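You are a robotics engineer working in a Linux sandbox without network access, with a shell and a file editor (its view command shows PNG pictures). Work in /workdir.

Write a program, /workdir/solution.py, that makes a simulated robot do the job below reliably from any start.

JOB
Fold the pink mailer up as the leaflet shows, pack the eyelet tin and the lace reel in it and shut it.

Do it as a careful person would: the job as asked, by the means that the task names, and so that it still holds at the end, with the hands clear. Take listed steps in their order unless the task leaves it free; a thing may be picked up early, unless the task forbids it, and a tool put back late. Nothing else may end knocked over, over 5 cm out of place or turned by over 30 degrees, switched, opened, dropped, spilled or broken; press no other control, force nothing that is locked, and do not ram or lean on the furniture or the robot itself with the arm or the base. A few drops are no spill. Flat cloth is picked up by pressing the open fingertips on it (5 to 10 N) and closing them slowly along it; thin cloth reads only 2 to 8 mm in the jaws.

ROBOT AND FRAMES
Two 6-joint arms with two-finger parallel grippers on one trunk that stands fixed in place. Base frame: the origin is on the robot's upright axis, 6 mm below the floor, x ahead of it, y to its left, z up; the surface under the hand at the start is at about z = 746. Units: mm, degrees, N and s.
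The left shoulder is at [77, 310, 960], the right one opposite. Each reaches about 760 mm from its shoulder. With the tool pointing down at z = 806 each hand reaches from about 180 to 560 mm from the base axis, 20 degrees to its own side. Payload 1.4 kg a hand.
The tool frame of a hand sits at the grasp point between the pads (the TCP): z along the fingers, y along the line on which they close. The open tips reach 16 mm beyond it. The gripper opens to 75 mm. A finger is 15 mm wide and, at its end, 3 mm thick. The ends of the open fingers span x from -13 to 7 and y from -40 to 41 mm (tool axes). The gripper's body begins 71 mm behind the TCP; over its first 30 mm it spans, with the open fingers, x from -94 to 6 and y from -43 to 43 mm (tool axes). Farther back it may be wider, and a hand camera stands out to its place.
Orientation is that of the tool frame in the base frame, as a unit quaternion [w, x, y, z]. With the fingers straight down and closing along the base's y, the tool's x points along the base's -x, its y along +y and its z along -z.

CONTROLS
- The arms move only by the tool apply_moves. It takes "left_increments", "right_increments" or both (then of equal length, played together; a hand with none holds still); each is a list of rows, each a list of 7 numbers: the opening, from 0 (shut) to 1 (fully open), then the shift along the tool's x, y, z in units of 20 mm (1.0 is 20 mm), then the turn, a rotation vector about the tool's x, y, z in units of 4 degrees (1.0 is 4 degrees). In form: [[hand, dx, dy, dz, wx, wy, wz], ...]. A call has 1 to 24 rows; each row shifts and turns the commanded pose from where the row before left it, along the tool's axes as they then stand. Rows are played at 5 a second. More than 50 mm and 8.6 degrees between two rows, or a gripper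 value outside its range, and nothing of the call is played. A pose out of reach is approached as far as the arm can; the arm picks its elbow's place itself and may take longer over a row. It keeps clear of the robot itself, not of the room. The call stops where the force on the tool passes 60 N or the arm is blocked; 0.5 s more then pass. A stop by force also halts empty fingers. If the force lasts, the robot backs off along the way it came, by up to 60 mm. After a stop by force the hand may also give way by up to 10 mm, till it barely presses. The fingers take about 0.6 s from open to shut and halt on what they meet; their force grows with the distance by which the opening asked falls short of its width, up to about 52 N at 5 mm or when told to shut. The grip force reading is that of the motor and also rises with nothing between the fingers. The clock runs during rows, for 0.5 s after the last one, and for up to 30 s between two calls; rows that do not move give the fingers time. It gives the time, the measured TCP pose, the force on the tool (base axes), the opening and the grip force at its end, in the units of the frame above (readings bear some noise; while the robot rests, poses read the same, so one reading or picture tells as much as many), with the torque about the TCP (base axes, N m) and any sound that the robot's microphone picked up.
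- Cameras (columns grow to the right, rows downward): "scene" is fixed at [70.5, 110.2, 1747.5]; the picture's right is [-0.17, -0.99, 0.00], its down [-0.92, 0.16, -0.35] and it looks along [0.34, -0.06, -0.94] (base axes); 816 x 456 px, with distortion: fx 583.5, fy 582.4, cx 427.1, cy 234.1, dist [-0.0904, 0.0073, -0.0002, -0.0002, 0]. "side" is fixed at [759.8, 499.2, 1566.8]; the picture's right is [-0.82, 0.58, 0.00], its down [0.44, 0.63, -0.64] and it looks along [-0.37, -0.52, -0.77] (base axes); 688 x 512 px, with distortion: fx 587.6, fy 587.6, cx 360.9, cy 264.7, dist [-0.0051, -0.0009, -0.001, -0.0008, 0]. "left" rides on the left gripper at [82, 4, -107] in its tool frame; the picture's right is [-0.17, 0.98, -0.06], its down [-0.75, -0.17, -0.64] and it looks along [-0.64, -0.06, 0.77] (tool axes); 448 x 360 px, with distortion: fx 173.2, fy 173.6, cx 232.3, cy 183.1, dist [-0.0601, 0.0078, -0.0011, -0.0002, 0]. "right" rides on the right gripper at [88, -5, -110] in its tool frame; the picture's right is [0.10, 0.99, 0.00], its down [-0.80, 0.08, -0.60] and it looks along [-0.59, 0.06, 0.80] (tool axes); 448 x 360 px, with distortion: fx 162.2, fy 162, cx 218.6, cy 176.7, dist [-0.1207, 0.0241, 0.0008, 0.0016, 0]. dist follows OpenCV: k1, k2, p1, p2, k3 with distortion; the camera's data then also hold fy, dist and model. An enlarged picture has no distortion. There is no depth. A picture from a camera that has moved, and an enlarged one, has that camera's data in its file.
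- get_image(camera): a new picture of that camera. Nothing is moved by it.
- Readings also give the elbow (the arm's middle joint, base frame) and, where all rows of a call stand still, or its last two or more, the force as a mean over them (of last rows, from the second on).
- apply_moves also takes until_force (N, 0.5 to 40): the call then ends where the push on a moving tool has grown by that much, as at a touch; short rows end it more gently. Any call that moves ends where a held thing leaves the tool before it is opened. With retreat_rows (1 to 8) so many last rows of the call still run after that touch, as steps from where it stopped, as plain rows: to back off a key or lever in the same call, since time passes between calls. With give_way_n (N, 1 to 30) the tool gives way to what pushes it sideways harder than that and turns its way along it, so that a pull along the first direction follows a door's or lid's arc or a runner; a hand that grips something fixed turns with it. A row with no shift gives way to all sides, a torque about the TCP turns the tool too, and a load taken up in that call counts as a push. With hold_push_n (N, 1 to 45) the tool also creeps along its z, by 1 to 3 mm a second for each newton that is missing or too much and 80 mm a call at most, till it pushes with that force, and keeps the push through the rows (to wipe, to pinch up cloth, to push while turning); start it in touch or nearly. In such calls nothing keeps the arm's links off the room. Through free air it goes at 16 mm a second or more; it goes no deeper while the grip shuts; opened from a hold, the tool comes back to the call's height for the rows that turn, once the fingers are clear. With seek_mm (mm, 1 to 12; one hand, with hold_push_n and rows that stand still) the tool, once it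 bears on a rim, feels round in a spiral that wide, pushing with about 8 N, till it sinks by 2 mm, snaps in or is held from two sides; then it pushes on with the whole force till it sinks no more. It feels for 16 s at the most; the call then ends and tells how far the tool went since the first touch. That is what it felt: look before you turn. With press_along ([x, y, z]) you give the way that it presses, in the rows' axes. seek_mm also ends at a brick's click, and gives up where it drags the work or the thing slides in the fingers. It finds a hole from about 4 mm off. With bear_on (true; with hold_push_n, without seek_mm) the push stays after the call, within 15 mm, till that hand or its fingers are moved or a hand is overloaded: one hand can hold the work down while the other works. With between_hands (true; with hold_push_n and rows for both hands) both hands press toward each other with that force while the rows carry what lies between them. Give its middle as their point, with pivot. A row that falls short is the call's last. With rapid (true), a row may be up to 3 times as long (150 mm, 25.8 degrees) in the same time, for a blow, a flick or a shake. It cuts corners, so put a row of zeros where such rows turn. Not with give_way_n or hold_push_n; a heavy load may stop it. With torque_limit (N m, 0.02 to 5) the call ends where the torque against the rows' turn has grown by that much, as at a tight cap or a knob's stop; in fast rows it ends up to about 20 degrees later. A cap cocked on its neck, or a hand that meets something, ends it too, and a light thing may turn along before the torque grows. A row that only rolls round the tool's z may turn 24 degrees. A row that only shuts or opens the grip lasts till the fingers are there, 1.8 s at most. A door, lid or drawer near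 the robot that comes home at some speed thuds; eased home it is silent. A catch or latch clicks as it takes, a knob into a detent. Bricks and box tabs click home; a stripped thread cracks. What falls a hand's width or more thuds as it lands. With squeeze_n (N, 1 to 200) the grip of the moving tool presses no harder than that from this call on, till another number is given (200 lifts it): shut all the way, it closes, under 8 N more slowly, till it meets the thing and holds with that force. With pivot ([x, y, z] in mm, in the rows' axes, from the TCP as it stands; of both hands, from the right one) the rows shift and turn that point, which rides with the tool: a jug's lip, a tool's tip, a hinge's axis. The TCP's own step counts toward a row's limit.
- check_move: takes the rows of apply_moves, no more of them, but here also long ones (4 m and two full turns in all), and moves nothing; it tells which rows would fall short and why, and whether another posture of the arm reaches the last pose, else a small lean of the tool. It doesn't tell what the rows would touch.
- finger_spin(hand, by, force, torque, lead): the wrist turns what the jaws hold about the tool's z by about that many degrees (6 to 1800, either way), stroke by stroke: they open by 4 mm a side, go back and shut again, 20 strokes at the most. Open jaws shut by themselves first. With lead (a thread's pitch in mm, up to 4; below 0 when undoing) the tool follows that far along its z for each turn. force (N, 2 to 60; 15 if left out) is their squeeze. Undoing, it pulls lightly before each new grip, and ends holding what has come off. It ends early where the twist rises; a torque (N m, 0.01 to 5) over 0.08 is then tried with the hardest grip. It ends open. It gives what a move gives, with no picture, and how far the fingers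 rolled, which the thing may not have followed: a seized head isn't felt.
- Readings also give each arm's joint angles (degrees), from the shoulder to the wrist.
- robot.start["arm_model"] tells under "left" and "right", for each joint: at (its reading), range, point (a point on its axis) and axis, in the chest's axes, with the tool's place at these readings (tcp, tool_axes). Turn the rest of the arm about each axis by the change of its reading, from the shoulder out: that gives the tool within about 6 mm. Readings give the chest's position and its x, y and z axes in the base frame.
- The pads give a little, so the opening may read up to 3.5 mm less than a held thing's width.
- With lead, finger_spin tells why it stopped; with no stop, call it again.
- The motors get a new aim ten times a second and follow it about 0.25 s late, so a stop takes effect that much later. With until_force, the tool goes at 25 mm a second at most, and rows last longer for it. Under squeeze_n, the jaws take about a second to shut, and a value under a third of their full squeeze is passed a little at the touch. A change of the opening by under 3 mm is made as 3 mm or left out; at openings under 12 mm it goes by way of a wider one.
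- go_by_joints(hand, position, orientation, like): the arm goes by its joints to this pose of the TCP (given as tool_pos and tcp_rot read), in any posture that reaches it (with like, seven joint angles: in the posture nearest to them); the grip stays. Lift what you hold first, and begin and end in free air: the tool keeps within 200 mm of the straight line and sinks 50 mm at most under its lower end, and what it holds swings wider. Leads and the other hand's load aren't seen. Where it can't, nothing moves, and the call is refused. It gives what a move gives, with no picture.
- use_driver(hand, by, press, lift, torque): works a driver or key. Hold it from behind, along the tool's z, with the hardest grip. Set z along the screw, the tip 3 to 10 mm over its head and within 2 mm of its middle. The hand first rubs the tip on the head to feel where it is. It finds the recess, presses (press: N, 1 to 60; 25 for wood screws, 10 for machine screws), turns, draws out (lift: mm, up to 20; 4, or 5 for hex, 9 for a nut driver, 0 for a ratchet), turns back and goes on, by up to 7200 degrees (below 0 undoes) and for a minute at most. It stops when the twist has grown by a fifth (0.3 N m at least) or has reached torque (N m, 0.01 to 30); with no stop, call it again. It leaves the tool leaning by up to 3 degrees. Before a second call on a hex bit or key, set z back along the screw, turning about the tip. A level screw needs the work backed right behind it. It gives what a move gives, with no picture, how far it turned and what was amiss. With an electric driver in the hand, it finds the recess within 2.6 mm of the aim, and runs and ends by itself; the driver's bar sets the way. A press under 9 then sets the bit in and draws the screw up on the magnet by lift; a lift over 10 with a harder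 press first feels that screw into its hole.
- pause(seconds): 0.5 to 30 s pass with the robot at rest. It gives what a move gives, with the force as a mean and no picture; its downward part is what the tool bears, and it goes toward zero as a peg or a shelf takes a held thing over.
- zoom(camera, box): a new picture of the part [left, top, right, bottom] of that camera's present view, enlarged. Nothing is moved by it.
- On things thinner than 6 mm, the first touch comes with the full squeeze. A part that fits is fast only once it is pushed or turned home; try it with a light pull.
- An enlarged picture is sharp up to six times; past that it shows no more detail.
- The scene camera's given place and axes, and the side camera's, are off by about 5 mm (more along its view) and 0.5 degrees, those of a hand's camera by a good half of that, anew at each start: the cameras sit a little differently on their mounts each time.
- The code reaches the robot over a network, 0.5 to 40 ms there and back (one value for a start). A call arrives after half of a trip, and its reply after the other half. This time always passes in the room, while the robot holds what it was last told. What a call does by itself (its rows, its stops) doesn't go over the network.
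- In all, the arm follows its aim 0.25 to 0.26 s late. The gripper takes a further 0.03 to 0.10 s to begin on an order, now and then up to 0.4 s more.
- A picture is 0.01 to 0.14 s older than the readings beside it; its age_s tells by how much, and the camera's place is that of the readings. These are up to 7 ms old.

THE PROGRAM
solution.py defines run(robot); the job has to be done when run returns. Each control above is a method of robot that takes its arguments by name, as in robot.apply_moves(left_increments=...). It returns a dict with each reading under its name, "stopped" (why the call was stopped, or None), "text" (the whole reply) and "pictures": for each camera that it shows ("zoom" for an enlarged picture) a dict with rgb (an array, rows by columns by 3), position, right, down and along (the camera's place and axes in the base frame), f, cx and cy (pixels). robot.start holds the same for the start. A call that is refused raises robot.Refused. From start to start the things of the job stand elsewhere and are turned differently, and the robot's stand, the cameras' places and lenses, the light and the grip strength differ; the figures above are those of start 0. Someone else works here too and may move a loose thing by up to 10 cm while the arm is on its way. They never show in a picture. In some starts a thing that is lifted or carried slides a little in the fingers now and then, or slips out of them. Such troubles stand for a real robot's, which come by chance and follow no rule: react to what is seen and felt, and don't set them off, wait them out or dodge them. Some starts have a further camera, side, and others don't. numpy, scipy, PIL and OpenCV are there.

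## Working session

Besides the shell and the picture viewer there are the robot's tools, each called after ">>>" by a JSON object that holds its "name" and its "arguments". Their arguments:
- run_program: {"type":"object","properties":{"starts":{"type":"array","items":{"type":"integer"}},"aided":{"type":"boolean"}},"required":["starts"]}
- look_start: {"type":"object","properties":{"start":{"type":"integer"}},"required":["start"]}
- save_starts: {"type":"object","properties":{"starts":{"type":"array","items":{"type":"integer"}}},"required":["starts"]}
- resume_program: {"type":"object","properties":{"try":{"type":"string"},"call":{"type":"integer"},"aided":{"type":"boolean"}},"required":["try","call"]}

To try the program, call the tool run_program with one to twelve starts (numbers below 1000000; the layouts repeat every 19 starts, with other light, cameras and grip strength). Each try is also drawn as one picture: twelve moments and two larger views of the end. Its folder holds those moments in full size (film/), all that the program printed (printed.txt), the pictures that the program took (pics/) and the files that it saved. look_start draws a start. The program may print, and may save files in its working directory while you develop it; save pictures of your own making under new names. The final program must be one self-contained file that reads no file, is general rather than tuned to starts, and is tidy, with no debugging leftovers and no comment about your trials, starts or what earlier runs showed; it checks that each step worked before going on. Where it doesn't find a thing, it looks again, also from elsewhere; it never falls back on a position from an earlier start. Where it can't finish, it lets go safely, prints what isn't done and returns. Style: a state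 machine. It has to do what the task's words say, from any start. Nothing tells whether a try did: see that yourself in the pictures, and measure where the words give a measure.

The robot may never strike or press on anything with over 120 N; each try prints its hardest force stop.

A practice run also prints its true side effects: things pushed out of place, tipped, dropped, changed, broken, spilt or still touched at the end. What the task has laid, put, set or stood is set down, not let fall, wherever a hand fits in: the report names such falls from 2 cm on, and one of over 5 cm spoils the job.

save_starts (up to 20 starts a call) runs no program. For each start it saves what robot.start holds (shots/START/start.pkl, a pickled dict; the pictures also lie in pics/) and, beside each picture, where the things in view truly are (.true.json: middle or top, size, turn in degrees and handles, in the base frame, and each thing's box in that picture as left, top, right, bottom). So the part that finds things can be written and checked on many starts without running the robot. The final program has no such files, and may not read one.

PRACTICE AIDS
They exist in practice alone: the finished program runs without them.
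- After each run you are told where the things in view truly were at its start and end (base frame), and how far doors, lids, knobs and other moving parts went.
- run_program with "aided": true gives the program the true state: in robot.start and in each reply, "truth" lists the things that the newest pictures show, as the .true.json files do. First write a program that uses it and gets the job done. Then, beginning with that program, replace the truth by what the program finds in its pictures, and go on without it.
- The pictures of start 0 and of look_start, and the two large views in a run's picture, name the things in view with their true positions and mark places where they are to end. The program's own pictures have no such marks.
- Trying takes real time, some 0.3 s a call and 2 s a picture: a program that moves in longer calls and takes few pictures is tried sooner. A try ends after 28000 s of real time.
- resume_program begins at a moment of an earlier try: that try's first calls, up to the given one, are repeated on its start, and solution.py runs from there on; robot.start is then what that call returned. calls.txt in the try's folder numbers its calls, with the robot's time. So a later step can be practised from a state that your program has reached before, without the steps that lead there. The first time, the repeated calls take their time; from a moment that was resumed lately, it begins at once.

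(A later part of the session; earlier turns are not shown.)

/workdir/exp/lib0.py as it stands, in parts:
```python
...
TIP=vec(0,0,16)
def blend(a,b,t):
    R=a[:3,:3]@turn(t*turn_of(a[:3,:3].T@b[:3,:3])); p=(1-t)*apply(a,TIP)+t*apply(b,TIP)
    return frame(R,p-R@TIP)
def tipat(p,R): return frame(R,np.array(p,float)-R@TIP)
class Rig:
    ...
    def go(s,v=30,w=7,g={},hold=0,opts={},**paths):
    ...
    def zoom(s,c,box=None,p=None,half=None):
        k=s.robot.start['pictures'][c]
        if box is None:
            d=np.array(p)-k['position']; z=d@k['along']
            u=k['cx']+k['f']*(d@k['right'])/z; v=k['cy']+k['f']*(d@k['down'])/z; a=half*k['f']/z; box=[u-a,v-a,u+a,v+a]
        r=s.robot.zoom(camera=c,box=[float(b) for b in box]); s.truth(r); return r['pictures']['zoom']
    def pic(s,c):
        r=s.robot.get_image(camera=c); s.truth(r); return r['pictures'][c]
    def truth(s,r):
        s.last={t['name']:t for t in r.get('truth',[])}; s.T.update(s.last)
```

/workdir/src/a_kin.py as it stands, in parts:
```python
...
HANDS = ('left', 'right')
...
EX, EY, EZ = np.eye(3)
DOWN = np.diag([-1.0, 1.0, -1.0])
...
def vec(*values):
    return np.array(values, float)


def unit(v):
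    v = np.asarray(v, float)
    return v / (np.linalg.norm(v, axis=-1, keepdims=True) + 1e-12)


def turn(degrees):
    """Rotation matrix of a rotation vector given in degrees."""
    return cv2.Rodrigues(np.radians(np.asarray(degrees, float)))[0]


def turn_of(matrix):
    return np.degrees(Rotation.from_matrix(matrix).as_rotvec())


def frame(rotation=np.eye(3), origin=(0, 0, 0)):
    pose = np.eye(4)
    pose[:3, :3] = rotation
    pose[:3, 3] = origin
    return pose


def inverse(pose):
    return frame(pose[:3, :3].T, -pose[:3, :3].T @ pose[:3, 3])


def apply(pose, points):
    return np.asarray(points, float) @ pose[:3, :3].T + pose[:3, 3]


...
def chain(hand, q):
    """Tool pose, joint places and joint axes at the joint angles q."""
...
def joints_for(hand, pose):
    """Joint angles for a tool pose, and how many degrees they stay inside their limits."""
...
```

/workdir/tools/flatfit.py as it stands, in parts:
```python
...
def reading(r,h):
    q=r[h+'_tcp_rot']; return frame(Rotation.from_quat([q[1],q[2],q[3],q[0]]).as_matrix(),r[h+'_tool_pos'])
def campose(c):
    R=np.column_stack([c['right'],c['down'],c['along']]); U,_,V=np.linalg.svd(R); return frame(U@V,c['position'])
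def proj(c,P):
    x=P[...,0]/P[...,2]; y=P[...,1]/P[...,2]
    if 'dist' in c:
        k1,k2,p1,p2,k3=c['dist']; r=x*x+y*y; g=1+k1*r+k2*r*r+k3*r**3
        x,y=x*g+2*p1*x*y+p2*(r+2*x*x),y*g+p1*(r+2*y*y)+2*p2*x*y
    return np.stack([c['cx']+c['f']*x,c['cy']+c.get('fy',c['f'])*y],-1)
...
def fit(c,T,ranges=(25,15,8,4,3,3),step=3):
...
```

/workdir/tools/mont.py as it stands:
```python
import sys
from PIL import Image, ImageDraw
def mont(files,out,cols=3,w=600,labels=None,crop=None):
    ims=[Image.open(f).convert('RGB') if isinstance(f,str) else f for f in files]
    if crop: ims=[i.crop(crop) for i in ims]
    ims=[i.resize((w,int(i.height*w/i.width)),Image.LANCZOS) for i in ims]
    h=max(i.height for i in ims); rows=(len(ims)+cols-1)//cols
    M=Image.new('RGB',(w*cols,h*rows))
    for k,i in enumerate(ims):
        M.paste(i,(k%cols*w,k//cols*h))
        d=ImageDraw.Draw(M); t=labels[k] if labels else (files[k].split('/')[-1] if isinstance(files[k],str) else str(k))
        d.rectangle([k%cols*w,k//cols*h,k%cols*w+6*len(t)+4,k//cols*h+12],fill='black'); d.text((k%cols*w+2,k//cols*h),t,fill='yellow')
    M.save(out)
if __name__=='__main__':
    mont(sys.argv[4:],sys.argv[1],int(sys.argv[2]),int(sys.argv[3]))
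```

View /workdir/v/m.png

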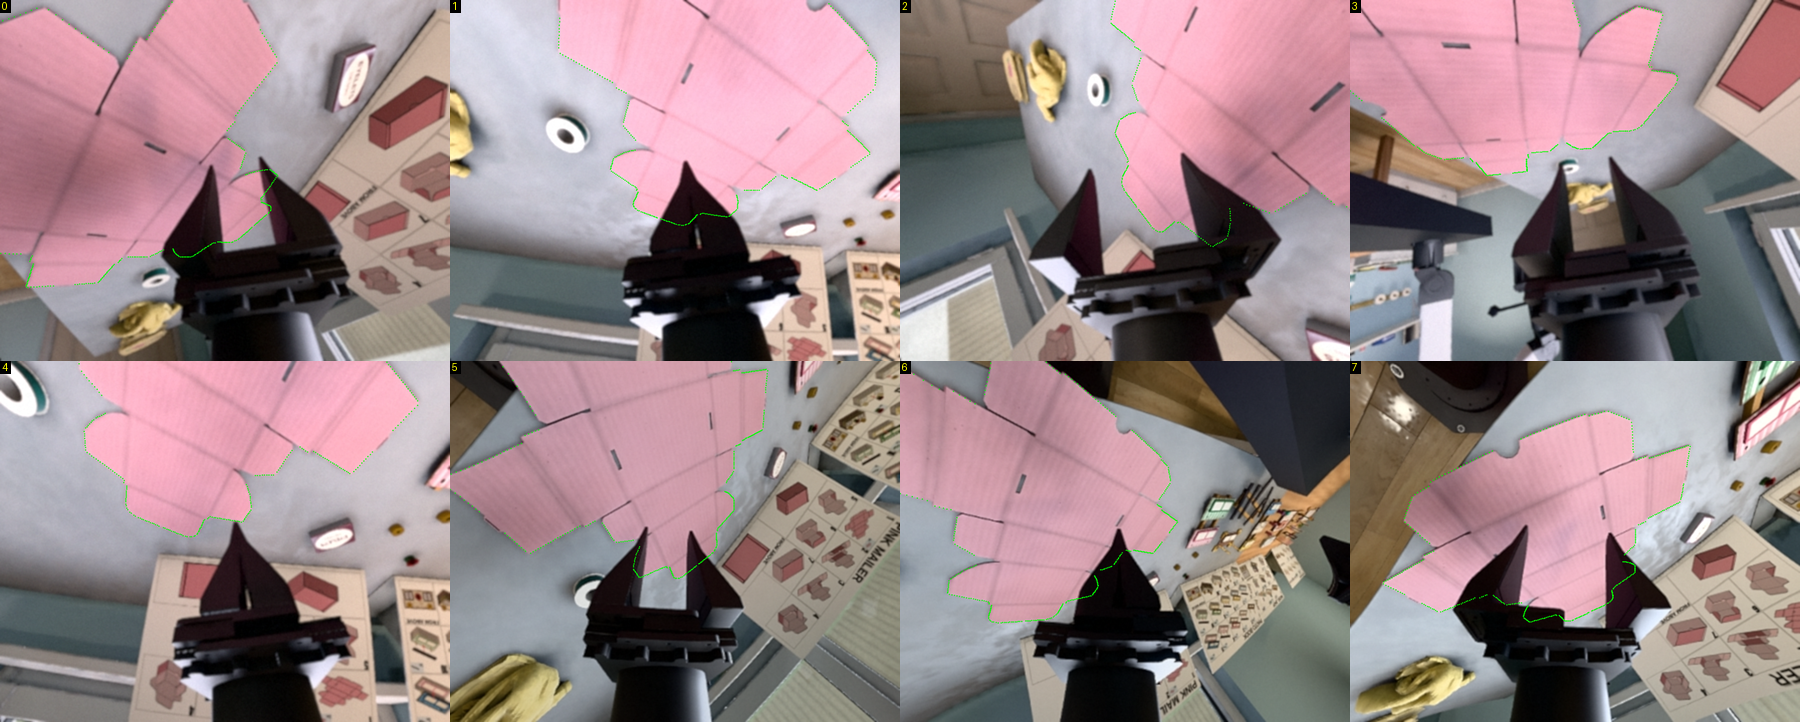

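```bash
cd /workdir && cat > tools/t2.py <<'E'
from flatfit import *
np.set_printoptions(precision=2)
def grav(h,q):
    T,P,A=chain(h,q)
    pts=[(1,(P[1]+P[2])/2,1.4),(2,(P[2]+P[3])/2,.9),(3,(P[3]+P[4])/2,.46),(4,P[4],.4),(5,apply(T,[-44,0,-90]),.7)]
    return np.array([sum(np.cross(c-P[j],[0,0,-9.81*m])@A[j] for k,c,m in pts if k>=j)/1000 for j in range(6)])
for run in ('004_start0','004_start17'):
  D=pickle.load(open(f'v/{run}.pkl','rb'))
  m=D['truth']['pink mailer']; M0=frame(turn(EZ*(m['yaw']+90)),m['centre'])
  for h in HANDS:
    ds=[d for d in D['data'] if d['h']==h and d.get('ok')]
    for d in ds: d['qq']=joints_for(h,reading(d['r'],h))[0]; d['g']=grav(h,d['qq']); d['e']=joints_for(h,d['cmd'])[0]-d['qq']
    X=ds[0]['X']
    for name,mask in [('off',[1,1,0,0,0,0]),('off+cam',[1,1,1,0,0,0]),('+grav',[1,1,1,1,0,0]),('+sgn',[1,1,1,1,1,0]),('+lag',[1,1,1,1,1,1])]:
        def f(x,full=False):
            x=x.reshape(6,6)*np.array(mask)[:,None]; M=M0@frame(turn(x[1,:3]),x[1,3:]); Xc=X@frame(turn(x[2,:3]),x[2,3:]); o=[]
            for d in ds:
                T=chain(h,d['qq']+x[0]+x[3]*d['g']+x[4]*np.tanh(d['g']/.05)+x[5]*np.tanh(d['e']/.1))[0]
                E=inverse(T)@M@d['camM']@inverse(Xc); o.append(np.r_[T[:3,:3]@E[:3,3],turn_of(E[:3,:3])*3])
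            if full: return np.array(o)
            return np.r_[np.ravel(o),(x/np.array([[3]*6,[.1,.1,1,3,3,1],[.3]*3+[3]*3,[.5]*6,[.5]*6,[.5]*6])).ravel()*.5]
        r=least_squares(f,np.zeros(36),loss='soft_l1'); e=f(r.x,True)
        print(run,h,len(ds),name,'med',np.median(abs(e),0),'max',abs(e).max(0)[:3])
        if name in('+lag','off+cam'): print(r.x.reshape(6,6)[:sum(mask)].round(2).tolist())
E
python3 tools/t2.py
```

```text
004_start0 left 22 off med [0.7  0.87 0.52 0.45 0.32 0.33] max [2.43 2.47 1.33]
004_start0 left 22 off+cam med [0.76 0.76 0.51 0.27 0.32 0.25] max [1.62 2.35 1.33]
[[1.08, -0.24, 0.46, -3.2, 1.16, -1.32], [-0.39, 0.4, -0.88, 7.27, -2.35, -0.71], [0.22, -0.13, -0.1, 0.66, -0.87, -0.65]]
004_start0 left 22 +grav med [0.59 0.81 0.39 0.29 0.3  0.33] max [1.49 2.11 0.87]
004_start0 left 22 +sgn med [0.59 0.78 0.36 0.32 0.31 0.35] max [1.53 2.03 0.88]
004_start0 left 22 +lag med [0.33 0.38 0.31 0.2  0.18 0.26] max [0.82 1.46 0.82]
[[1.09, -0.59, -0.1, -2.8, 1.04, -1.4], [-0.32, 0.53, -0.91, 7.62, -2.43, 0.08], [0.22, -0.12, -0.09, 0.46, -0.9, -0.58], [-0.0, 0.05, 0.03, 0.38, -0.1, -0.0], [-0.0, -0.02, -0.0, -0.13, 0.14, -0.0], [-0.17, 0.01, 0.02, -0.02, -0.03, -0.06]]
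004_start0 right 22 off med [1.41 0.98 0.54 0.77 0.64 0.45] max [4.1  2.65 1.49]
004_start0 right 22 off+cam med [0.33 0.51 0.34 0.26 0.35 0.37] max [2.46 1.81 0.66]
[[-0.27, 0.08, 0.77, 1.84, 2.66, 1.33], [0.3, 0.78, -0.96, -6.48, -6.54, -0.0], [-0.19, 0.28, 0.32, -2.86, -0.04, -1.97]]
004_start0 right 22 +grav med [0.39 0.46 0.34 0.18 0.33 0.37] max [2.09 1.88 0.57]
004_start0 right 22 +sgn med [0.37 0.39 0.27 0.19 0.26 0.45] max [1.3  1.63 0.58]
004_start0 right 22 +lag med [0.36 0.31 0.22 0.17 0.19 0.15] max [0.74 1.13 0.54]
[[-0.32, -0.12, 0.36, 1.93, 2.66, 1.23], [0.16, 0.85, -0.9, -6.2, -6.67, 0.18], [-0.2, 0.28, 0.32, -2.75, 0.25, -1.99], [0.0, 0.04, 0.03, 0.17, 0.51, -0.0], [0.0, -0.0, 0.01, 0.17, -0.02, 0.0], [-0.19, -0.06, -0.01, -0.03, -0.05, -0.03]]
004_start17 left 21 off med [1.09 1.41 1.04 0.51 0.27 0.5 ] max [2.99 3.85 4.65]
004_start17 left 21 off+cam med [0.94 0.81 0.44 0.46 0.24 0.48] max [2.46 2.54 3.1 ]
[[1.44, -0.06, 0.56, -3.65, 2.83, -0.04], [-0.4, 0.12, 1.04, 15.34, -4.95, -3.2], [0.02, -0.02, -0.06, 1.99, -0.94, 4.47]]
004_start17 left 21 +grav med [0.57 0.53 0.35 0.35 0.2  0.51] max [2.36 2.87 2.8 ]
004_start17 left 21 +sgn med [0.64 0.43 0.32 0.58 0.25 0.51] max [1.96 2.3  2.43]
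004_start17 left 21 +lag med [0.49 0.34 0.33 0.42 0.38 0.3 ] max [2.04 2.09 2.24]
[[1.26, -0.8, -0.18, -3.32, 2.66, -0.03], [-0.49, 0.14, 1.12, 16.72, -5.13, -0.6], [0.03, -0.06, -0.09, 1.71, -0.94, 4.84], [-0.0, 0.06, 0.06, 0.16, -0.17, -0.0], [-0.0, -0.02, -0.0, 0.23, 0.17, -0.0], [-0.18, -0.02, -0.02, -0.09, -0.01, -0.09]]
004_start17 right 22 off med [2.03 1.23 0.75 0.43 0.32 0.55] max [12.18  3.85  2.57]
004_start17 right 22 off+cam med [1.63 1.01 0.69 0.3  0.42 0.55] max [11.69  3.24  1.7 ]
[[-1.22, 1.23, -0.66, 5.76, 1.47, -0.35], [0.44, 0.54, 0.62, -4.47, -11.35, -0.38], [0.06, -0.18, -0.13, -0.82, 0.48, -2.02]]
004_start17 right 22 +grav med [1.06 0.88 0.59 0.39 0.4  0.6 ] max [11.29  2.93  2.15]
004_start17 right 22 +sgn med [1.01 0.77 0.59 0.4  0.37 0.6 ] max [11.26  2.94  2.13]
004_start17 right 22 +lag med [0.68 0.53 0.5  0.42 0.31 0.41] max [11.7   3.39  1.64]
[[-1.03, 0.86, -2.68, 5.42, 1.44, -0.31], [0.4, 0.65, 0.69, -5.72, -11.24, 0.29], [0.08, -0.15, -0.1, -0.63, 1.07, -2.92], [-0.0, 0.04, 0.39, 0.67, 0.04, 0.0], [0.0, 0.02, -0.07, 0.12, 0.0, 0.0], [-0.19, -0.1, 0.0, 0.0, -0.04, 0.01]]
```

```bash
cd /workdir && cat > tools/t3.py <<'E'
from flatfit import *
from mont import *
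np.set_printoptions(precision=2)
for run in ('004_start0','004_start17'):
  D=pickle.load(open(f'v/{run}.pkl','rb'))
  for h in HANDS:
    ds=[d for d in D['data'] if d['h']==h]
    Q=np.array([joints_for(h,d['cmd'])[0] for d in ds]); R=np.array([joints_for(h,reading(d['r'],h))[0] for d in ds]); E=(Q-R)[1:]; V=np.diff(Q,axis=0)
    print(run,h)
    for j in range(6): print('  j',j,'+',np.percentile(E[V[:,j]>4,j],[10,50,90]),'-',np.percentile(E[V[:,j]<-4,j],[10,50,90]))
D=pickle.load(open(f'v/004_start0.pkl','rb'))
ims=[Image.fromarray(d['z']['rgb']) for d in D['data'] if 'z' in d][:3]+[Image.fromarray(D['fixed'][i]['rgb']) for i in (2,3,6)]
mont(ims,'v/m.png',3,660)
print({k:v for k,v in D['data'][0]['z'].items() if k!='rgb'},D['data'][0]['z']['rgb'].shape)
E
python3 tools/t3.py
```

```text
004_start0 left
  j 0 + [0.22 0.3  0.47] - [-0.21 -0.13 -0.07]
  j 1 + [0.17 0.41 0.61] - [-1.28 -1.14 -0.66]
  j 2 + [0.46 0.6  0.86] - [-0.4   0.25  0.81]
  j 3 + [-0.52 -0.15  0.28] - [-0.84 -0.58 -0.14]
  j 4 + [0.06 0.36 0.58] - [-0.89 -0.8  -0.08]
  j 5 + [0.34 0.51 0.72] - [-0.58 -0.5  -0.31]
004_start0 right
  j 0 + [-0.02  0.21  0.4 ] - [-0.58 -0.29 -0.18]
  j 1 + [0.39 0.74 0.79] - [-0.74 -0.05  0.79]
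  j 2 + [-0.68  0.32  0.54] - [-1.1  -0.63  0.33]
  j 3 + [0.   0.56 0.94] - [-0.54 -0.03  0.2 ]
  j 4 + [-0.05  0.53  0.74] - [-0.71 -0.43 -0.27]
  j 5 + [-0.17  0.02  0.19] - [-0.71 -0.49 -0.38]
004_start17 left
  j 0 + [0.01 0.07 0.15] - [-0.35 -0.28 -0.11]
  j 1 + [0.57 1.04 1.31] - [-1.25 -0.63  0.14]
  j 2 + [-0.03  0.24  0.56] - [-1.44 -0.84  0.35]
  j 3 + [-0.94  0.45  0.95] - [-0.58 -0.18  0.31]
  j 4 + [0.08 0.35 0.56] - [-0.82 -0.45 -0.11]
  j 5 + [0.32 0.56 0.75] - [-0.6  -0.37  0.08]
004_start17 right
  j 0 + [0.29 0.4  0.47] - [-0.11  0.    0.12]
  j 1 + [0.5  0.82 1.31] - [-1.36 -0.89 -0.1 ]
  j 2 + [0.12 0.71 1.03] - [-1.32 -0.25  0.86]
  j 3 + [-1.    0.26  0.83] - [-0.62 -0.32  0.87]
  j 4 + [0.5  0.57 0.88] - [-0.51 -0.39 -0.05]
  j 5 + [0.06 0.22 0.4 ] - [-0.81 -0.65 -0.16]
{'position': array([308.1, 142.4, 908. ]), 'right': array([0.76, 0.54, 0.37]), 'down': array([ 0.21, -0.73,  0.65]), 'along': array([ 0.62, -0.42, -0.66]), 'f': 506.2, 'cx': 246.1, 'cy': 218.4, 'age_s': 0.098} (358, 448, 3)
```

View /workdir/v/m.png

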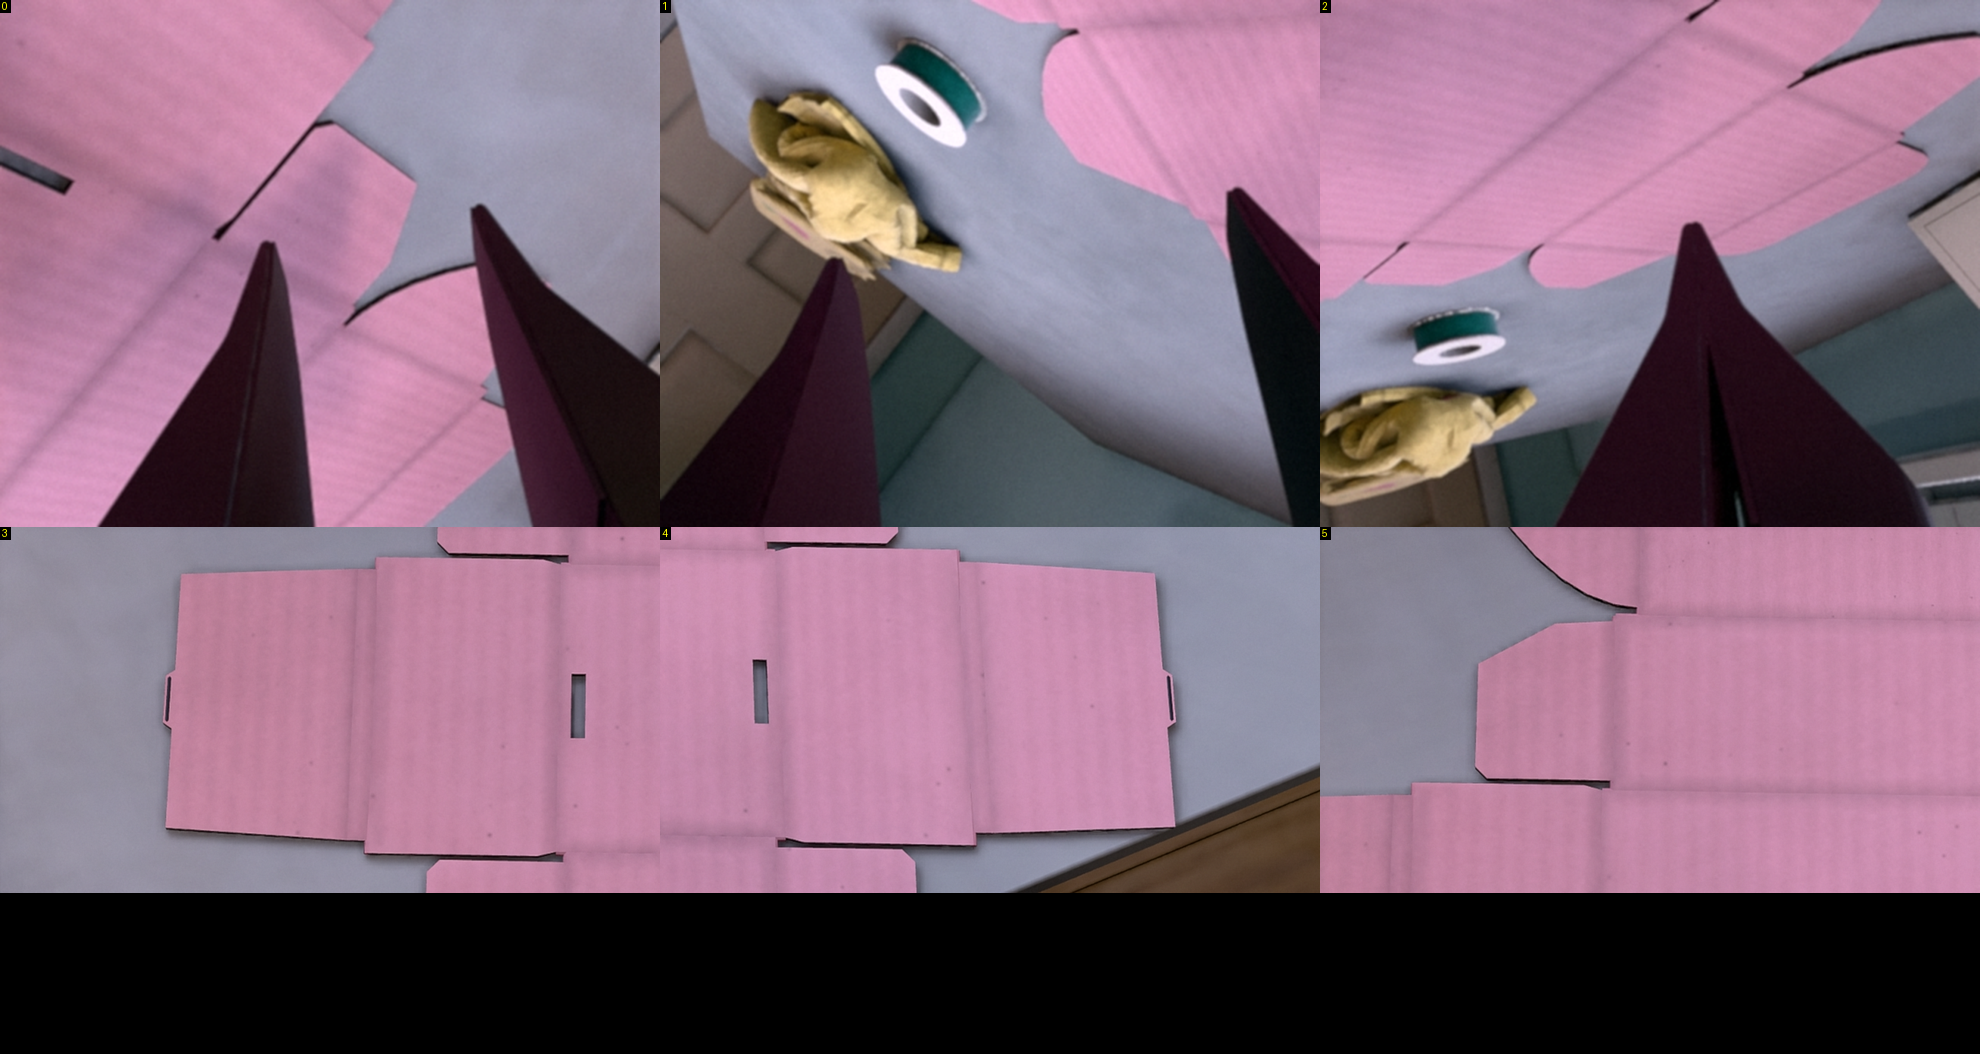

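```bash
cd /workdir && cat > exp/lib1.py <<'E'

def grav(h,q):
    T,P,A=chain(h,q)
    pts=[(1,(P[1]+P[2])/2,1.4),(2,(P[2]+P[3])/2,.9),(3,(P[3]+P[4])/2,.46),(4,P[4],.4),(5,apply(T,[-44,0,-90]),.7)]
    return np.array([sum(np.cross(c-P[j],[0,0,-9.81*m])@A[j] for k,c,m in pts if k>=j)/1000 for j in range(6)])
CAL={'left':np.array([[1.09, -0.59, -0.1, -2.8, 1.04, -1.4], [-0.32, 0.53, -0.91, 7.62, -2.43, 0.08], [0.22, -0.12, -0.09, 0.46, -0.9, -0.58], [-0.0, 0.05, 0.03, 0.38, -0.1, -0.0], [-0.0, -0.02, -0.0, -0.13, 0.14, -0.0], [-0.17, 0.01, 0.02, -0.02, -0.03, -0.06]]),
'right':np.array([[-0.32, -0.12, 0.36, 1.93, 2.66, 1.23], [0.16, 0.85, -0.9, -6.2, -6.67, 0.18], [-0.2, 0.28, 0.32, -2.75, 0.25, -1.99], [0.0, 0.04, 0.03, 0.17, 0.51, -0.0], [0.0, -0.0, 0.01, 0.17, -0.02, 0.0], [-0.19, -0.06, -0.01, -0.03, -0.05, -0.03]])}
M0=frame(turn(EZ*-11),[334,-16,748])
MB={h:M0@frame(turn(CAL[h][1,:3]),CAL[h][1,3:]) for h in HANDS}
def dq(h,q):
    x=CAL[h]; g=grav(h,q); return x[0]+x[3]*g+x[4]*np.tanh(g/.05)
DEAD=vec(.4,.75,.65,.4,.55,.4)
def aim(z,x):
    z=unit(z); x=unit(np.array(x,float)-z*(z@x)); return np.column_stack([x,np.cross(z,x),z])
class Rig2(Rig):
    """poses in the mailer's frame"""
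    def __init__(s,robot):
        super().__init__(robot); s.goal={h:s.true(h) for h in HANDS}; s.lead={h:np.zeros(6) for h in HANDS}; s.q={h:joints_for(h,s.cmd[h])[0] for h in HANDS}; s.truth(robot.start); s.n=0
    def true(s,h):
        q=joints_for(h,reading(s.r,h))[0]; e=joints_for(h,s.cmd[h])[0]-q
        return inverse(MB[h])@chain(h,q+dq(h,q)+CAL[h][5]*np.tanh(e/.1))[0]
    def tip(s,h): return apply(s.true(h),TIP)
    def mv(s,v=20,w=5,g={},hold=0,opts={},say=None,**paths):
        n=max(len(p) for p in paths.values()); out={h:[] for h in paths}
        for i in range(n):
            k=1
            for h,p in paths.items():
                d=inverse(s.goal[h])@p[min(i,len(p)-1)]
                k=max(k,int(np.ceil(np.linalg.norm(d[:3,3])/v)),int(np.ceil(np.linalg.norm(turn_of(d[:3,:3]))/w)))
            for h,p in paths.items():
                a=s.goal[h]; b=p[min(i,len(p)-1)]
                for j in range(k):
                    q,m=joints_for(h,MB[h]@blend(a,b,(j+1)/k))
                    if m<0: print('LIMIT',h,q)
                    q=q-dq(h,q); d=q-s.q[h]; s.q[h]=q; s.lead[h]=np.clip(s.lead[h]+d*8,-DEAD,DEAD)
                    out[h].append(chain(h,q+s.lead[h])[0])
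                s.goal[h]=b
        s.go(v=49,w=8.5,g=g,hold=hold,opts=opts,**out)
        if say is not None:
            for h in paths: s.say(h,say)
    def say(s,h,t=''):
        print(t,h[0],'goal',apply(s.goal[h],TIP),'tip',s.tip(h),'F',np.array(s.r[h+'_contact_force'])@MB[h][:3,:3],'lag',joints_for(h,s.cmd[h])[0]-joints_for(h,reading(s.r,h))[0],'w',s.r[h+'_gripper_width'])
    def look(s,t,p=(0,0,20),half=150,cams=('side',)):
        seen={}
        for c in cams:
            s.zoom(c,p=apply(M0,p),half=half) if c in('scene','side') else s.pic(c)
            seen.update(s.last)
        m=s.T['pink mailer']
        print('==',t,s.r['t'],apply(inverse(M0),m['centre']),m['yaw']+101,m['tilt'],{''.join(w[0] for w in n.split()[2:]):round(v['now']) for n,v in seen.items() if 'now' in v and abs(v['now'])>.4},[l for l in s.r['text'].split('\n') if 'sound' in l or 'hear' in l] or '')
E
cat > exp/carve.py <<'E'
def run(robot):
    G=Rig2(robot); rng=np.random.default_rng(2); data=[]
    fixed={c:G.zoom(c,p=apply(M0,[70,0,0]),half=210) for c in ('scene','side')}
    h='right'; k=0; G.mv(g={h:0},right=[G.goal[h]])
    views=[]
    for c in ('scene','side'):
        v=unit(apply(inverse(M0),robot.start['pictures'][c]['position']))
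        for az in range(0,360,15):
            best=None
            for sp in range(0,360,10):
                for el in (0,10,-10):
                    R=turn(v*sp)@aim(np.cross(v,EX),v)@turn(EY*el)@turn(EZ*az)
                    T=frame(R,vec(20,0,0)+v*130-R@vec(-30,0,-40)); m=joints_for(h,MB[h]@T)[1]
                    if min(apply(T,p)[2] for p in ([88,0,-110],[-44,0,-170],[-44,0,-240]))<60: continue
                    m=min(m,15)-abs(el)*.3
                    if m>5 and(best is None or m>best[0]): best=(m,T)
            if best: views.append((c,az,best[1]))
    print([(c,a) for c,a,_ in views])
    while views:
        q0=joints_for(h,MB[h]@G.goal[h])[0]
        i=int(np.argmin([abs(joints_for(h,MB[h]@v[2])[0]-q0).max() for v in views])); c,az,T=views.pop(i); q1=joints_for(h,MB[h]@T)[0]
        path=[tipat((1-t)*apply(G.goal[h],TIP)+t*apply(T,TIP)+[0,0,40*np.sin(np.pi*t)],(inverse(MB[h])@chain(h,q0+(q1-q0)*t)[0])[:3,:3]) for t in np.linspace(0,1,7)[1:]]
        G.mv(right=path,hold=1); print(c,az,G.tip(h)-apply(T,TIP))
        data.append((c,az,G.true(h),G.zoom(c,p=apply(M0@T,[-30,0,-40]),half=85)))
    pickle.dump((fixed,data),open('carve.pkl','wb'))
E
cat src/a_kin.py exp/lib0.py exp/lib1.py exp/carve.py > solution.py
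```

```text
(no output)
```

>>> {"name": "run_program", "arguments": {"starts": [0], "aided": true}}

```text
start 0: the program ran to its end; ended at 121 s after 92 calls; force stops 0; side effects: none; picture: runs/005_start0/film.png
truly, at the start (base frame, mm): pink mailer middle [334.0, -16.0, 748.0], turned -101.0 degrees; eyelet tin middle [511.0, 215.0, 754.0], turned -42.0 degrees; pink mailer inside top [338.0, -17.0, 749.0], turned -101.0 degrees; lace reel middle [435.0, -224.0, 755.0], turned 5.0 degrees; spacer strip middle [227.0, 436.0, 759.0], turned 12.0 degrees; board rest middle [239.0, 494.0, 752.0], turned -6.0 degrees; spacer strip middle [240.0, 534.0, 759.0], turned -12.0 degrees; spacer strip middle [237.0, 389.0, 759.0], turned 12.0 degrees; pink mailer right inner wall middle [301.0, -189.0, 748.0], turned to -0.0 degrees (shut 90.0, open 0.0); pink mailer right wall top middle [307.0, -157.0, 748.0], turned to -0.0 degrees (shut 90.0, open 0.0); spacer strip middle [178.0, 485.0, 755.0], turned -26.0 degrees; pink mailer right back ear middle [393.0, -126.0, 748.0], turned to 0.0 degrees (shut 90.0, open 0.0); pink mailer right outer wall middle [314.0, -124.0, 748.0], turned to -0.0 degrees (shut 90.0, open 0.0); book back board middle [359.0, 513.0, 769.0], turned -78.0 degrees; spacer strip middle [197.0, 577.0, 756.0], turned 12.0 degrees; pink mailer right lid wing middle [472.0, -134.0, 748.0], turned to 0.0 degrees (shut 90.0, open 0.0)
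truly, at the end (base frame, mm): pink mailer middle [334.0, -16.0, 748.0], turned -101.0 degrees; eyelet tin middle [511.0, 215.0, 754.0], turned -42.0 degrees; pink mailer inside top [338.0, -17.0, 749.0], turned -101.0 degrees; lace reel middle [435.0, -224.0, 755.0], turned 5.0 degrees; pink mailer back wall middle [413.0, -32.0, 748.0], turned to -0.0 degrees (shut 90.0, open 0.0); pink mailer right back ear middle [393.0, -126.0, 748.0], turned to 0.0 degrees (shut 90.0, open 0.0); pink mailer right outer wall middle [314.0, -124.0, 748.0], turned to -0.0 degrees (shut 90.0, open 0.0); pink mailer lid middle [489.0, -46.0, 748.0], turned to -0.0 degrees (shut 90.0, open 0.0); pink mailer left back ear middle [429.0, 63.0, 748.0], turned to 0.0 degrees (shut 90.0, open 0.0); pink mailer front wall middle [257.0, -2.0, 748.0], turned to 0.0 degrees (shut 90.0, open 0.0); pink mailer right lid wing middle [472.0, -134.0, 748.0], turned to 0.0 degrees (shut 90.0, open 0.0); pink mailer left outer wall middle [355.0, 91.0, 748.0], turned to -0.0 degrees (shut 90.0, open 0.0); pink mailer right wall top middle [307.0, -157.0, 748.0], turned to -0.0 degrees (shut 90.0, open 0.0); pink mailer left lid wing middle [506.0, 41.0, 748.0], turned to 0.0 degrees (shut 90.0, open 0.0); pink mailer right front ear middle [240.0, -96.0, 748.0], turned to -0.0 degrees (shut 90.0, open 0.0); spacer strip middle [227.0, 436.0, 759.0], turned 12.0 degrees
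truly, parts that move: pink mailer right inner wall turns from 90 (shut) to 0 (open) degrees: -0 at the start, -0 to -0 on the way, -0 at the end; pink mailer right wall top turns from 90 (shut) to 0 (open) degrees: -0 at the start, -0 to -0 on the way, -0 at the end; pink mailer right back ear turns from 90 (shut) to 0 (open) degrees: 0 at the start, 0 to 0 on the way, 0 at the end; pink mailer right outer wall turns from 90 (shut) to 0 (open) degrees: -0 at the start, -0 to -0 on the way, -0 at the end; pink mailer right lid wing turns from 90 (shut) to 0 (open) degrees: 0 at the start, 0 to 0 on the way, 0 at the end; pink mailer front wall turns from 90 (shut) to 0 (open) degrees: 0 at the start, 0 to 0 on the way, 0 at the end; pink mailer left front ear turns from 90 (shut) to 0 (open) degrees: -0 at the start, -0 to -0 on the way, -0 at the end; pink mailer left outer wall turns from 90 (shut) to 0 (open) degrees: -0 at the start, -0 to -0 on the way, -0 at the end
de 60 [-1.  -0.9 -1.1]
side 75 [-0.8 -0.3 -0.1]
side 0 [0.  1.3 1. ]
side 15 [-0.6  1.4  0.2]
LIMIT right [ 60.2  75.7  43.1  88.3 155.4 -81.5]
LIMIT right [ 60.3  78.6  34.9  94.9 152.  -77.6]
LIMIT right [ 60.3  83.2  22.9 102.7 148.7 -74.3]
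LIMIT right [ 60.3  86.4  13.8 108.6 145.4 -71.5]
LIMIT right [ 60.1  85.2  13.8 109.6 142.1 -68.9]
LIMIT right [ 59.9  83.9  13.8 110.2 138.9 -66.7]
LIMIT right [ 59.7  82.7  13.8 110.7 135.7 -64.6]
LIMIT right [ 59.3  81.9  13.8 112.1 132.6 -61.4]
LIMIT right [ 58.9  81.1  13.8 113.2 129.4 -58.4]
LIMIT right [ 58.4  80.2  13.8 114.  126.3 -55.7]
LIMIT right [ 57.8  79.4  13.8 114.7 123.3 -53.1]
LIMIT right [ 57.2  78.6  13.8 115.1 120.2 -50.7]
LIMIT right [ 56.6  77.8  13.8 115.5 117.2 -48.3]
LIMIT right [ 55.9  76.9  13.8 115.7 114.1 -46.1]
LIMIT right [ 55.2  76.1  13.8 115.8 111.1 -43.9]
LIMIT right [ 54.4  75.8  13.8 116.4 108.2 -41.3]
LIMIT right [ 53.5  75.4  13.8 117.  105.3 -38.7]
LIMIT right [ 52.7  75.1  13.8 117.3 102.3 -36.2]
LIMIT right [ 51.8  74.8  13.8 117.6  99.4 -33.8]
LIMIT right [ 50.8  74.4  13.8 117.8  96.5 -31.4]
LIMIT right [ 49.9  74.1  13.8 117.9  93.5 -29.1]
LIMIT right [ 48.9  73.8  13.8 117.8  90.6 -26.8]
LIMIT right [ 47.9  73.4  13.8 117.7  87.7 -24.4]
LIMIT right [ 46.9  73.6  13.8 118.1  84.9 -22.1]
LIMIT right [ 45.9  73.7  13.8 118.3  82.  -19.8]
LIMIT right [ 44.9  73.9  13.8 118.5  79.1 -17.4]
LIMIT right [ 43.9  74.   13.8 118.6  76.2 -15.1]
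LIMIT right [ 42.9  74.2  13.8 118.5  73.3 -12.7]
LIMIT right [ 41.9  74.4  13.8 118.4  70.4 -10.3]
LIMIT right [ 40.9  74.6  13.8 118.2  67.6  -7.9]
LIMIT right [ 39.9  74.7  13.8 117.8  64.7  -5.3]
LIMIT right [ 38.9  75.4  13.8 118.   61.8  -3.2]
LIMIT right [ 38.   76.1  13.8 118.1  58.9  -1.1]
LIMIT right [ 37.1  76.8  13.8 118.   56.    1.1]
LIMIT right [ 36.2  77.5  13.8 117.8  53.1   3.4]
LIMIT right [ 35.3  78.2  13.8 117.5  50.1   5.8]
LIMIT right [ 34.5  78.9  13.8 117.1  47.2   8.3]
LIMIT right [ 33.7  69.6  34.3 105.9  44.3  11. ]
LIMIT right [33.  64.9 45.5 99.2 41.3 14. ]
LIMIT right [32.3 63.1 51.8 95.9 38.3 15.8]
LIMIT right [31.8 61.5 57.7 92.6 35.2 17.8]
LIMIT right [31.3 60.1 63.2 89.3 32.1 20. ]
scene 345 [178.4  17.9 -18.4]
scene 0 [171.    6.8 -31.2]
scene 15 [163.4  -6.1 -33.7]
scene 30 [154.3 -13.1 -35.5]
scene 45 [144.  -25.5 -36.1]
scene 60 [136.2 -32.3 -37.2]
side 315 [  21.4 -139.4  -28.3]
side 330 [  13.4 -151.6  -36.3]
side 345 [  13.9 -157.7  -30.8]
scene 300 [132.2 -63.3  -2.3]
scene 315 [118.3 -77.3 -13.8]
```

```bash
cd /workdir && grep -v LIMIT runs/005_start0/printed.txt | tail -n +2 | head -40 | tr '\n' ';' ; cat > tools/t4.py <<'E'
from flatfit import *
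from mont import *
fixed,data=pickle.load(open('runs/005_start0/carve.pkl','rb'))
def rect(d,U,V,O,ur,vr,S=5):
    c=d[3]; 
    M0=frame(turn(EZ*-11),[334,-16,748]); Tc=fit(fixed[d[0]],inverse(campose(fixed[d[0]]))@M0)[0]
    us=np.arange(*ur,1/S); vs=np.arange(*vr,1/S); A,B=np.meshgrid(us,vs); P=A[...,None]*U+B[...,None]*V+O
    uv=proj(c,apply(Tc@d[2],P)).astype('f4'); o=cv2.remap(c['rgb'],uv[...,0],uv[...,1],cv2.INTER_CUBIC); o=(255*(o/255)**.6).astype('u1')
    for u in range(-200,200,10):
        for v in range(-200,200,10): cv2.circle(o,((u-ur[0])*S,(v-vr[0])*S),2 if u*v==0 else 1,(0,255,0),-1)
        cv2.putText(o,str(u),((u-ur[0])*S-10,12),0,.35,(255,255,0)); cv2.putText(o,str(u),(0,(u-vr[0])*S+4),0,.35,(255,255,0))
    print(d[:2],unit(inverse(Tc@d[2])[:3,3]).round(2).tolist())
    return Image.fromarray(o)
G={d[:2]:d for d in data}
ims=[]
for k in [('side',90),('scene',270),('scene',90)]:
    if k in G and len(ims)<1: ims.append(rect(G[k],EX,EZ,0*EX,(-110,30),(-120,30)))
ims.append(rect(G[('side',0)],EY,EZ,0*EX,(-70,70),(-120,30)))
for k in [('side',180),('scene',180),('side',195),('scene',195)]:
    if k in G: ims.append(rect(G[k],EY,EZ,-30*EX,(-70,70),(-120,30))); break
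mont(ims,'v/m.png',3,660)
E
python3 tools/t4.py
```

```text
scene 225 [ 0.6 -0.3 -0.4];side 180 [-0.3 -1.2 -0.3];side 195 [-1.6  0.3 -1.2];side 210 [-3.3 -2.1 -1.8];side 225 [-3.1 -1.1 -2. ];side 240 [-1.1 -0.8  0.3];side 255 [-2.3 -0.1 -1. ];side 270 [-2.3 -0.2 -0.8];side 285 [-2.  -1.1 -1.8];side 300 [-0.5  1.7  0.7];scene 330 [-0.6  1.2  0.6];scene 285 [-0.9  0.3 -1.1];scene 270 [0.2 1.4 0.4];scene 255 [-0.1  0.9  1. ];scene 240 [0.3 2.5 1.2];scene 150 [-1.1 -1.1 -1.2];scene 135 [-0.5  2.   0.6];scene 120 [-1.4  2.3  1.9];scene 105 [-1.   2.2  1.3];side 90 [0.6 0.8 0.2];side 105 [-0.   0.1 -0.3];side 120 [-1.1  0.  -1.3];side 165 [-0.3  0.2 -0.2];side 150 [-1.5  1.8  0.8];side 135 [-2.6  1.5  1.2];side 45 [-0.4  1.9  1.7];side 30 [-1.8 -0.6 -0.9];side 60 [-1.  -0.9 -1.1];side 75 [-0.8 -0.3 -0.1];side 0 [0.  1.3 1. ];side 15 [-0.6  1.4  0.2];scene 345 [178.4  17.9 -18.4];scene 0 [171.    6.8 -31.2];scene 15 [163.4  -6.1 -33.7];scene 30 [154.3 -13.1 -35.5];scene 45 [144.  -25.5 -36.1];scene 60 [136.2 -32.3 -37.2];side 315 [  21.4 -139.4  -28.3];side 330 [  13.4 -151.6  -36.3];side 345 [  13.9 -157.7  -30.8];('side', 90) [-0.05, -1.0, -0.05]
('side', 0) [0.97, 0.0, -0.25]
('side', 180) [-0.98, 0.03, -0.21]
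```

View /workdir/v/m.png

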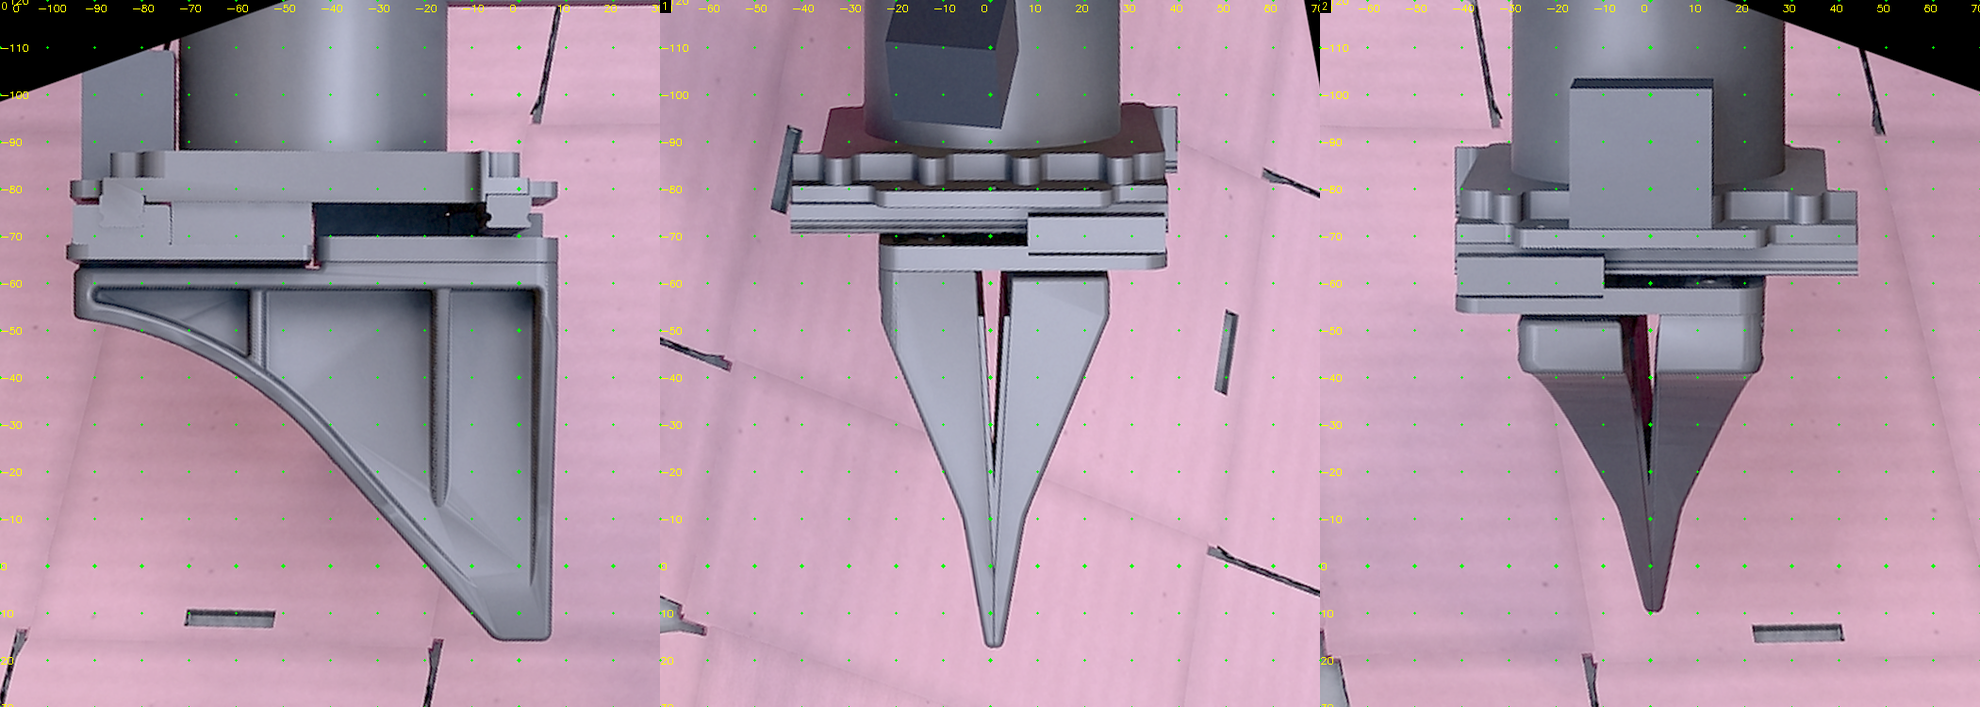

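```bash
cd /workdir
cat > exp/e1.py <<'E'
def run(robot):
    G=Rig2(robot)
    RL=aim([0.1,-.6,-.8],[0,-1,0])
    G.mv(left=[tipat([10,50,100],RL)],right=[tipat([-115,-40,100],DOWN)],g=dict(left=0,right=0))
    for z in (20,10,6,4,2,0,-3,-6,-10): G.mv(left=[tipat([10,50,z],RL)],hold=3,say='press')
    R=aim([.5,0,-.866],[0,1,0]); R=aim([.0,0,-1],[0,1,0])
    G.mv(right=[tipat([-118,35,60],R)])
    for z in (10,4,1,-1,-3): G.mv(right=[tipat([-118,35,z],R)],say='down',hold=2)
    for x in (-114,-110,-106,-102): G.mv(right=[tipat([x,35,-3],R)],say='push',hold=2)
    G.look('push',(-90,30,10),70,('scene','right'))
    for a in (5,10,15,20,30,40,50):
        G.mv(right=[tipat([-49-53*np.cos(np.radians(a)),35,53*np.sin(np.radians(a))-3],R)],say='lift',v=3)
        G.look('lift',(-90,30,10),70,('side',))
    G.mv(right=[tipat([-125,35,45],R)]); G.look('rel',(-90,30,10),70,('side',))
    G.r=robot.pause(seconds=10); G.look('rel',(-90,30,10),70,('side',))
E
cat > b.sh <<'E'
cd /workdir; cat src/a_kin.py exp/lib0.py exp/lib1.py exp/$1.py > solution.py; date
E
sh b.sh e1
```

```text
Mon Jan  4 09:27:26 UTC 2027
```

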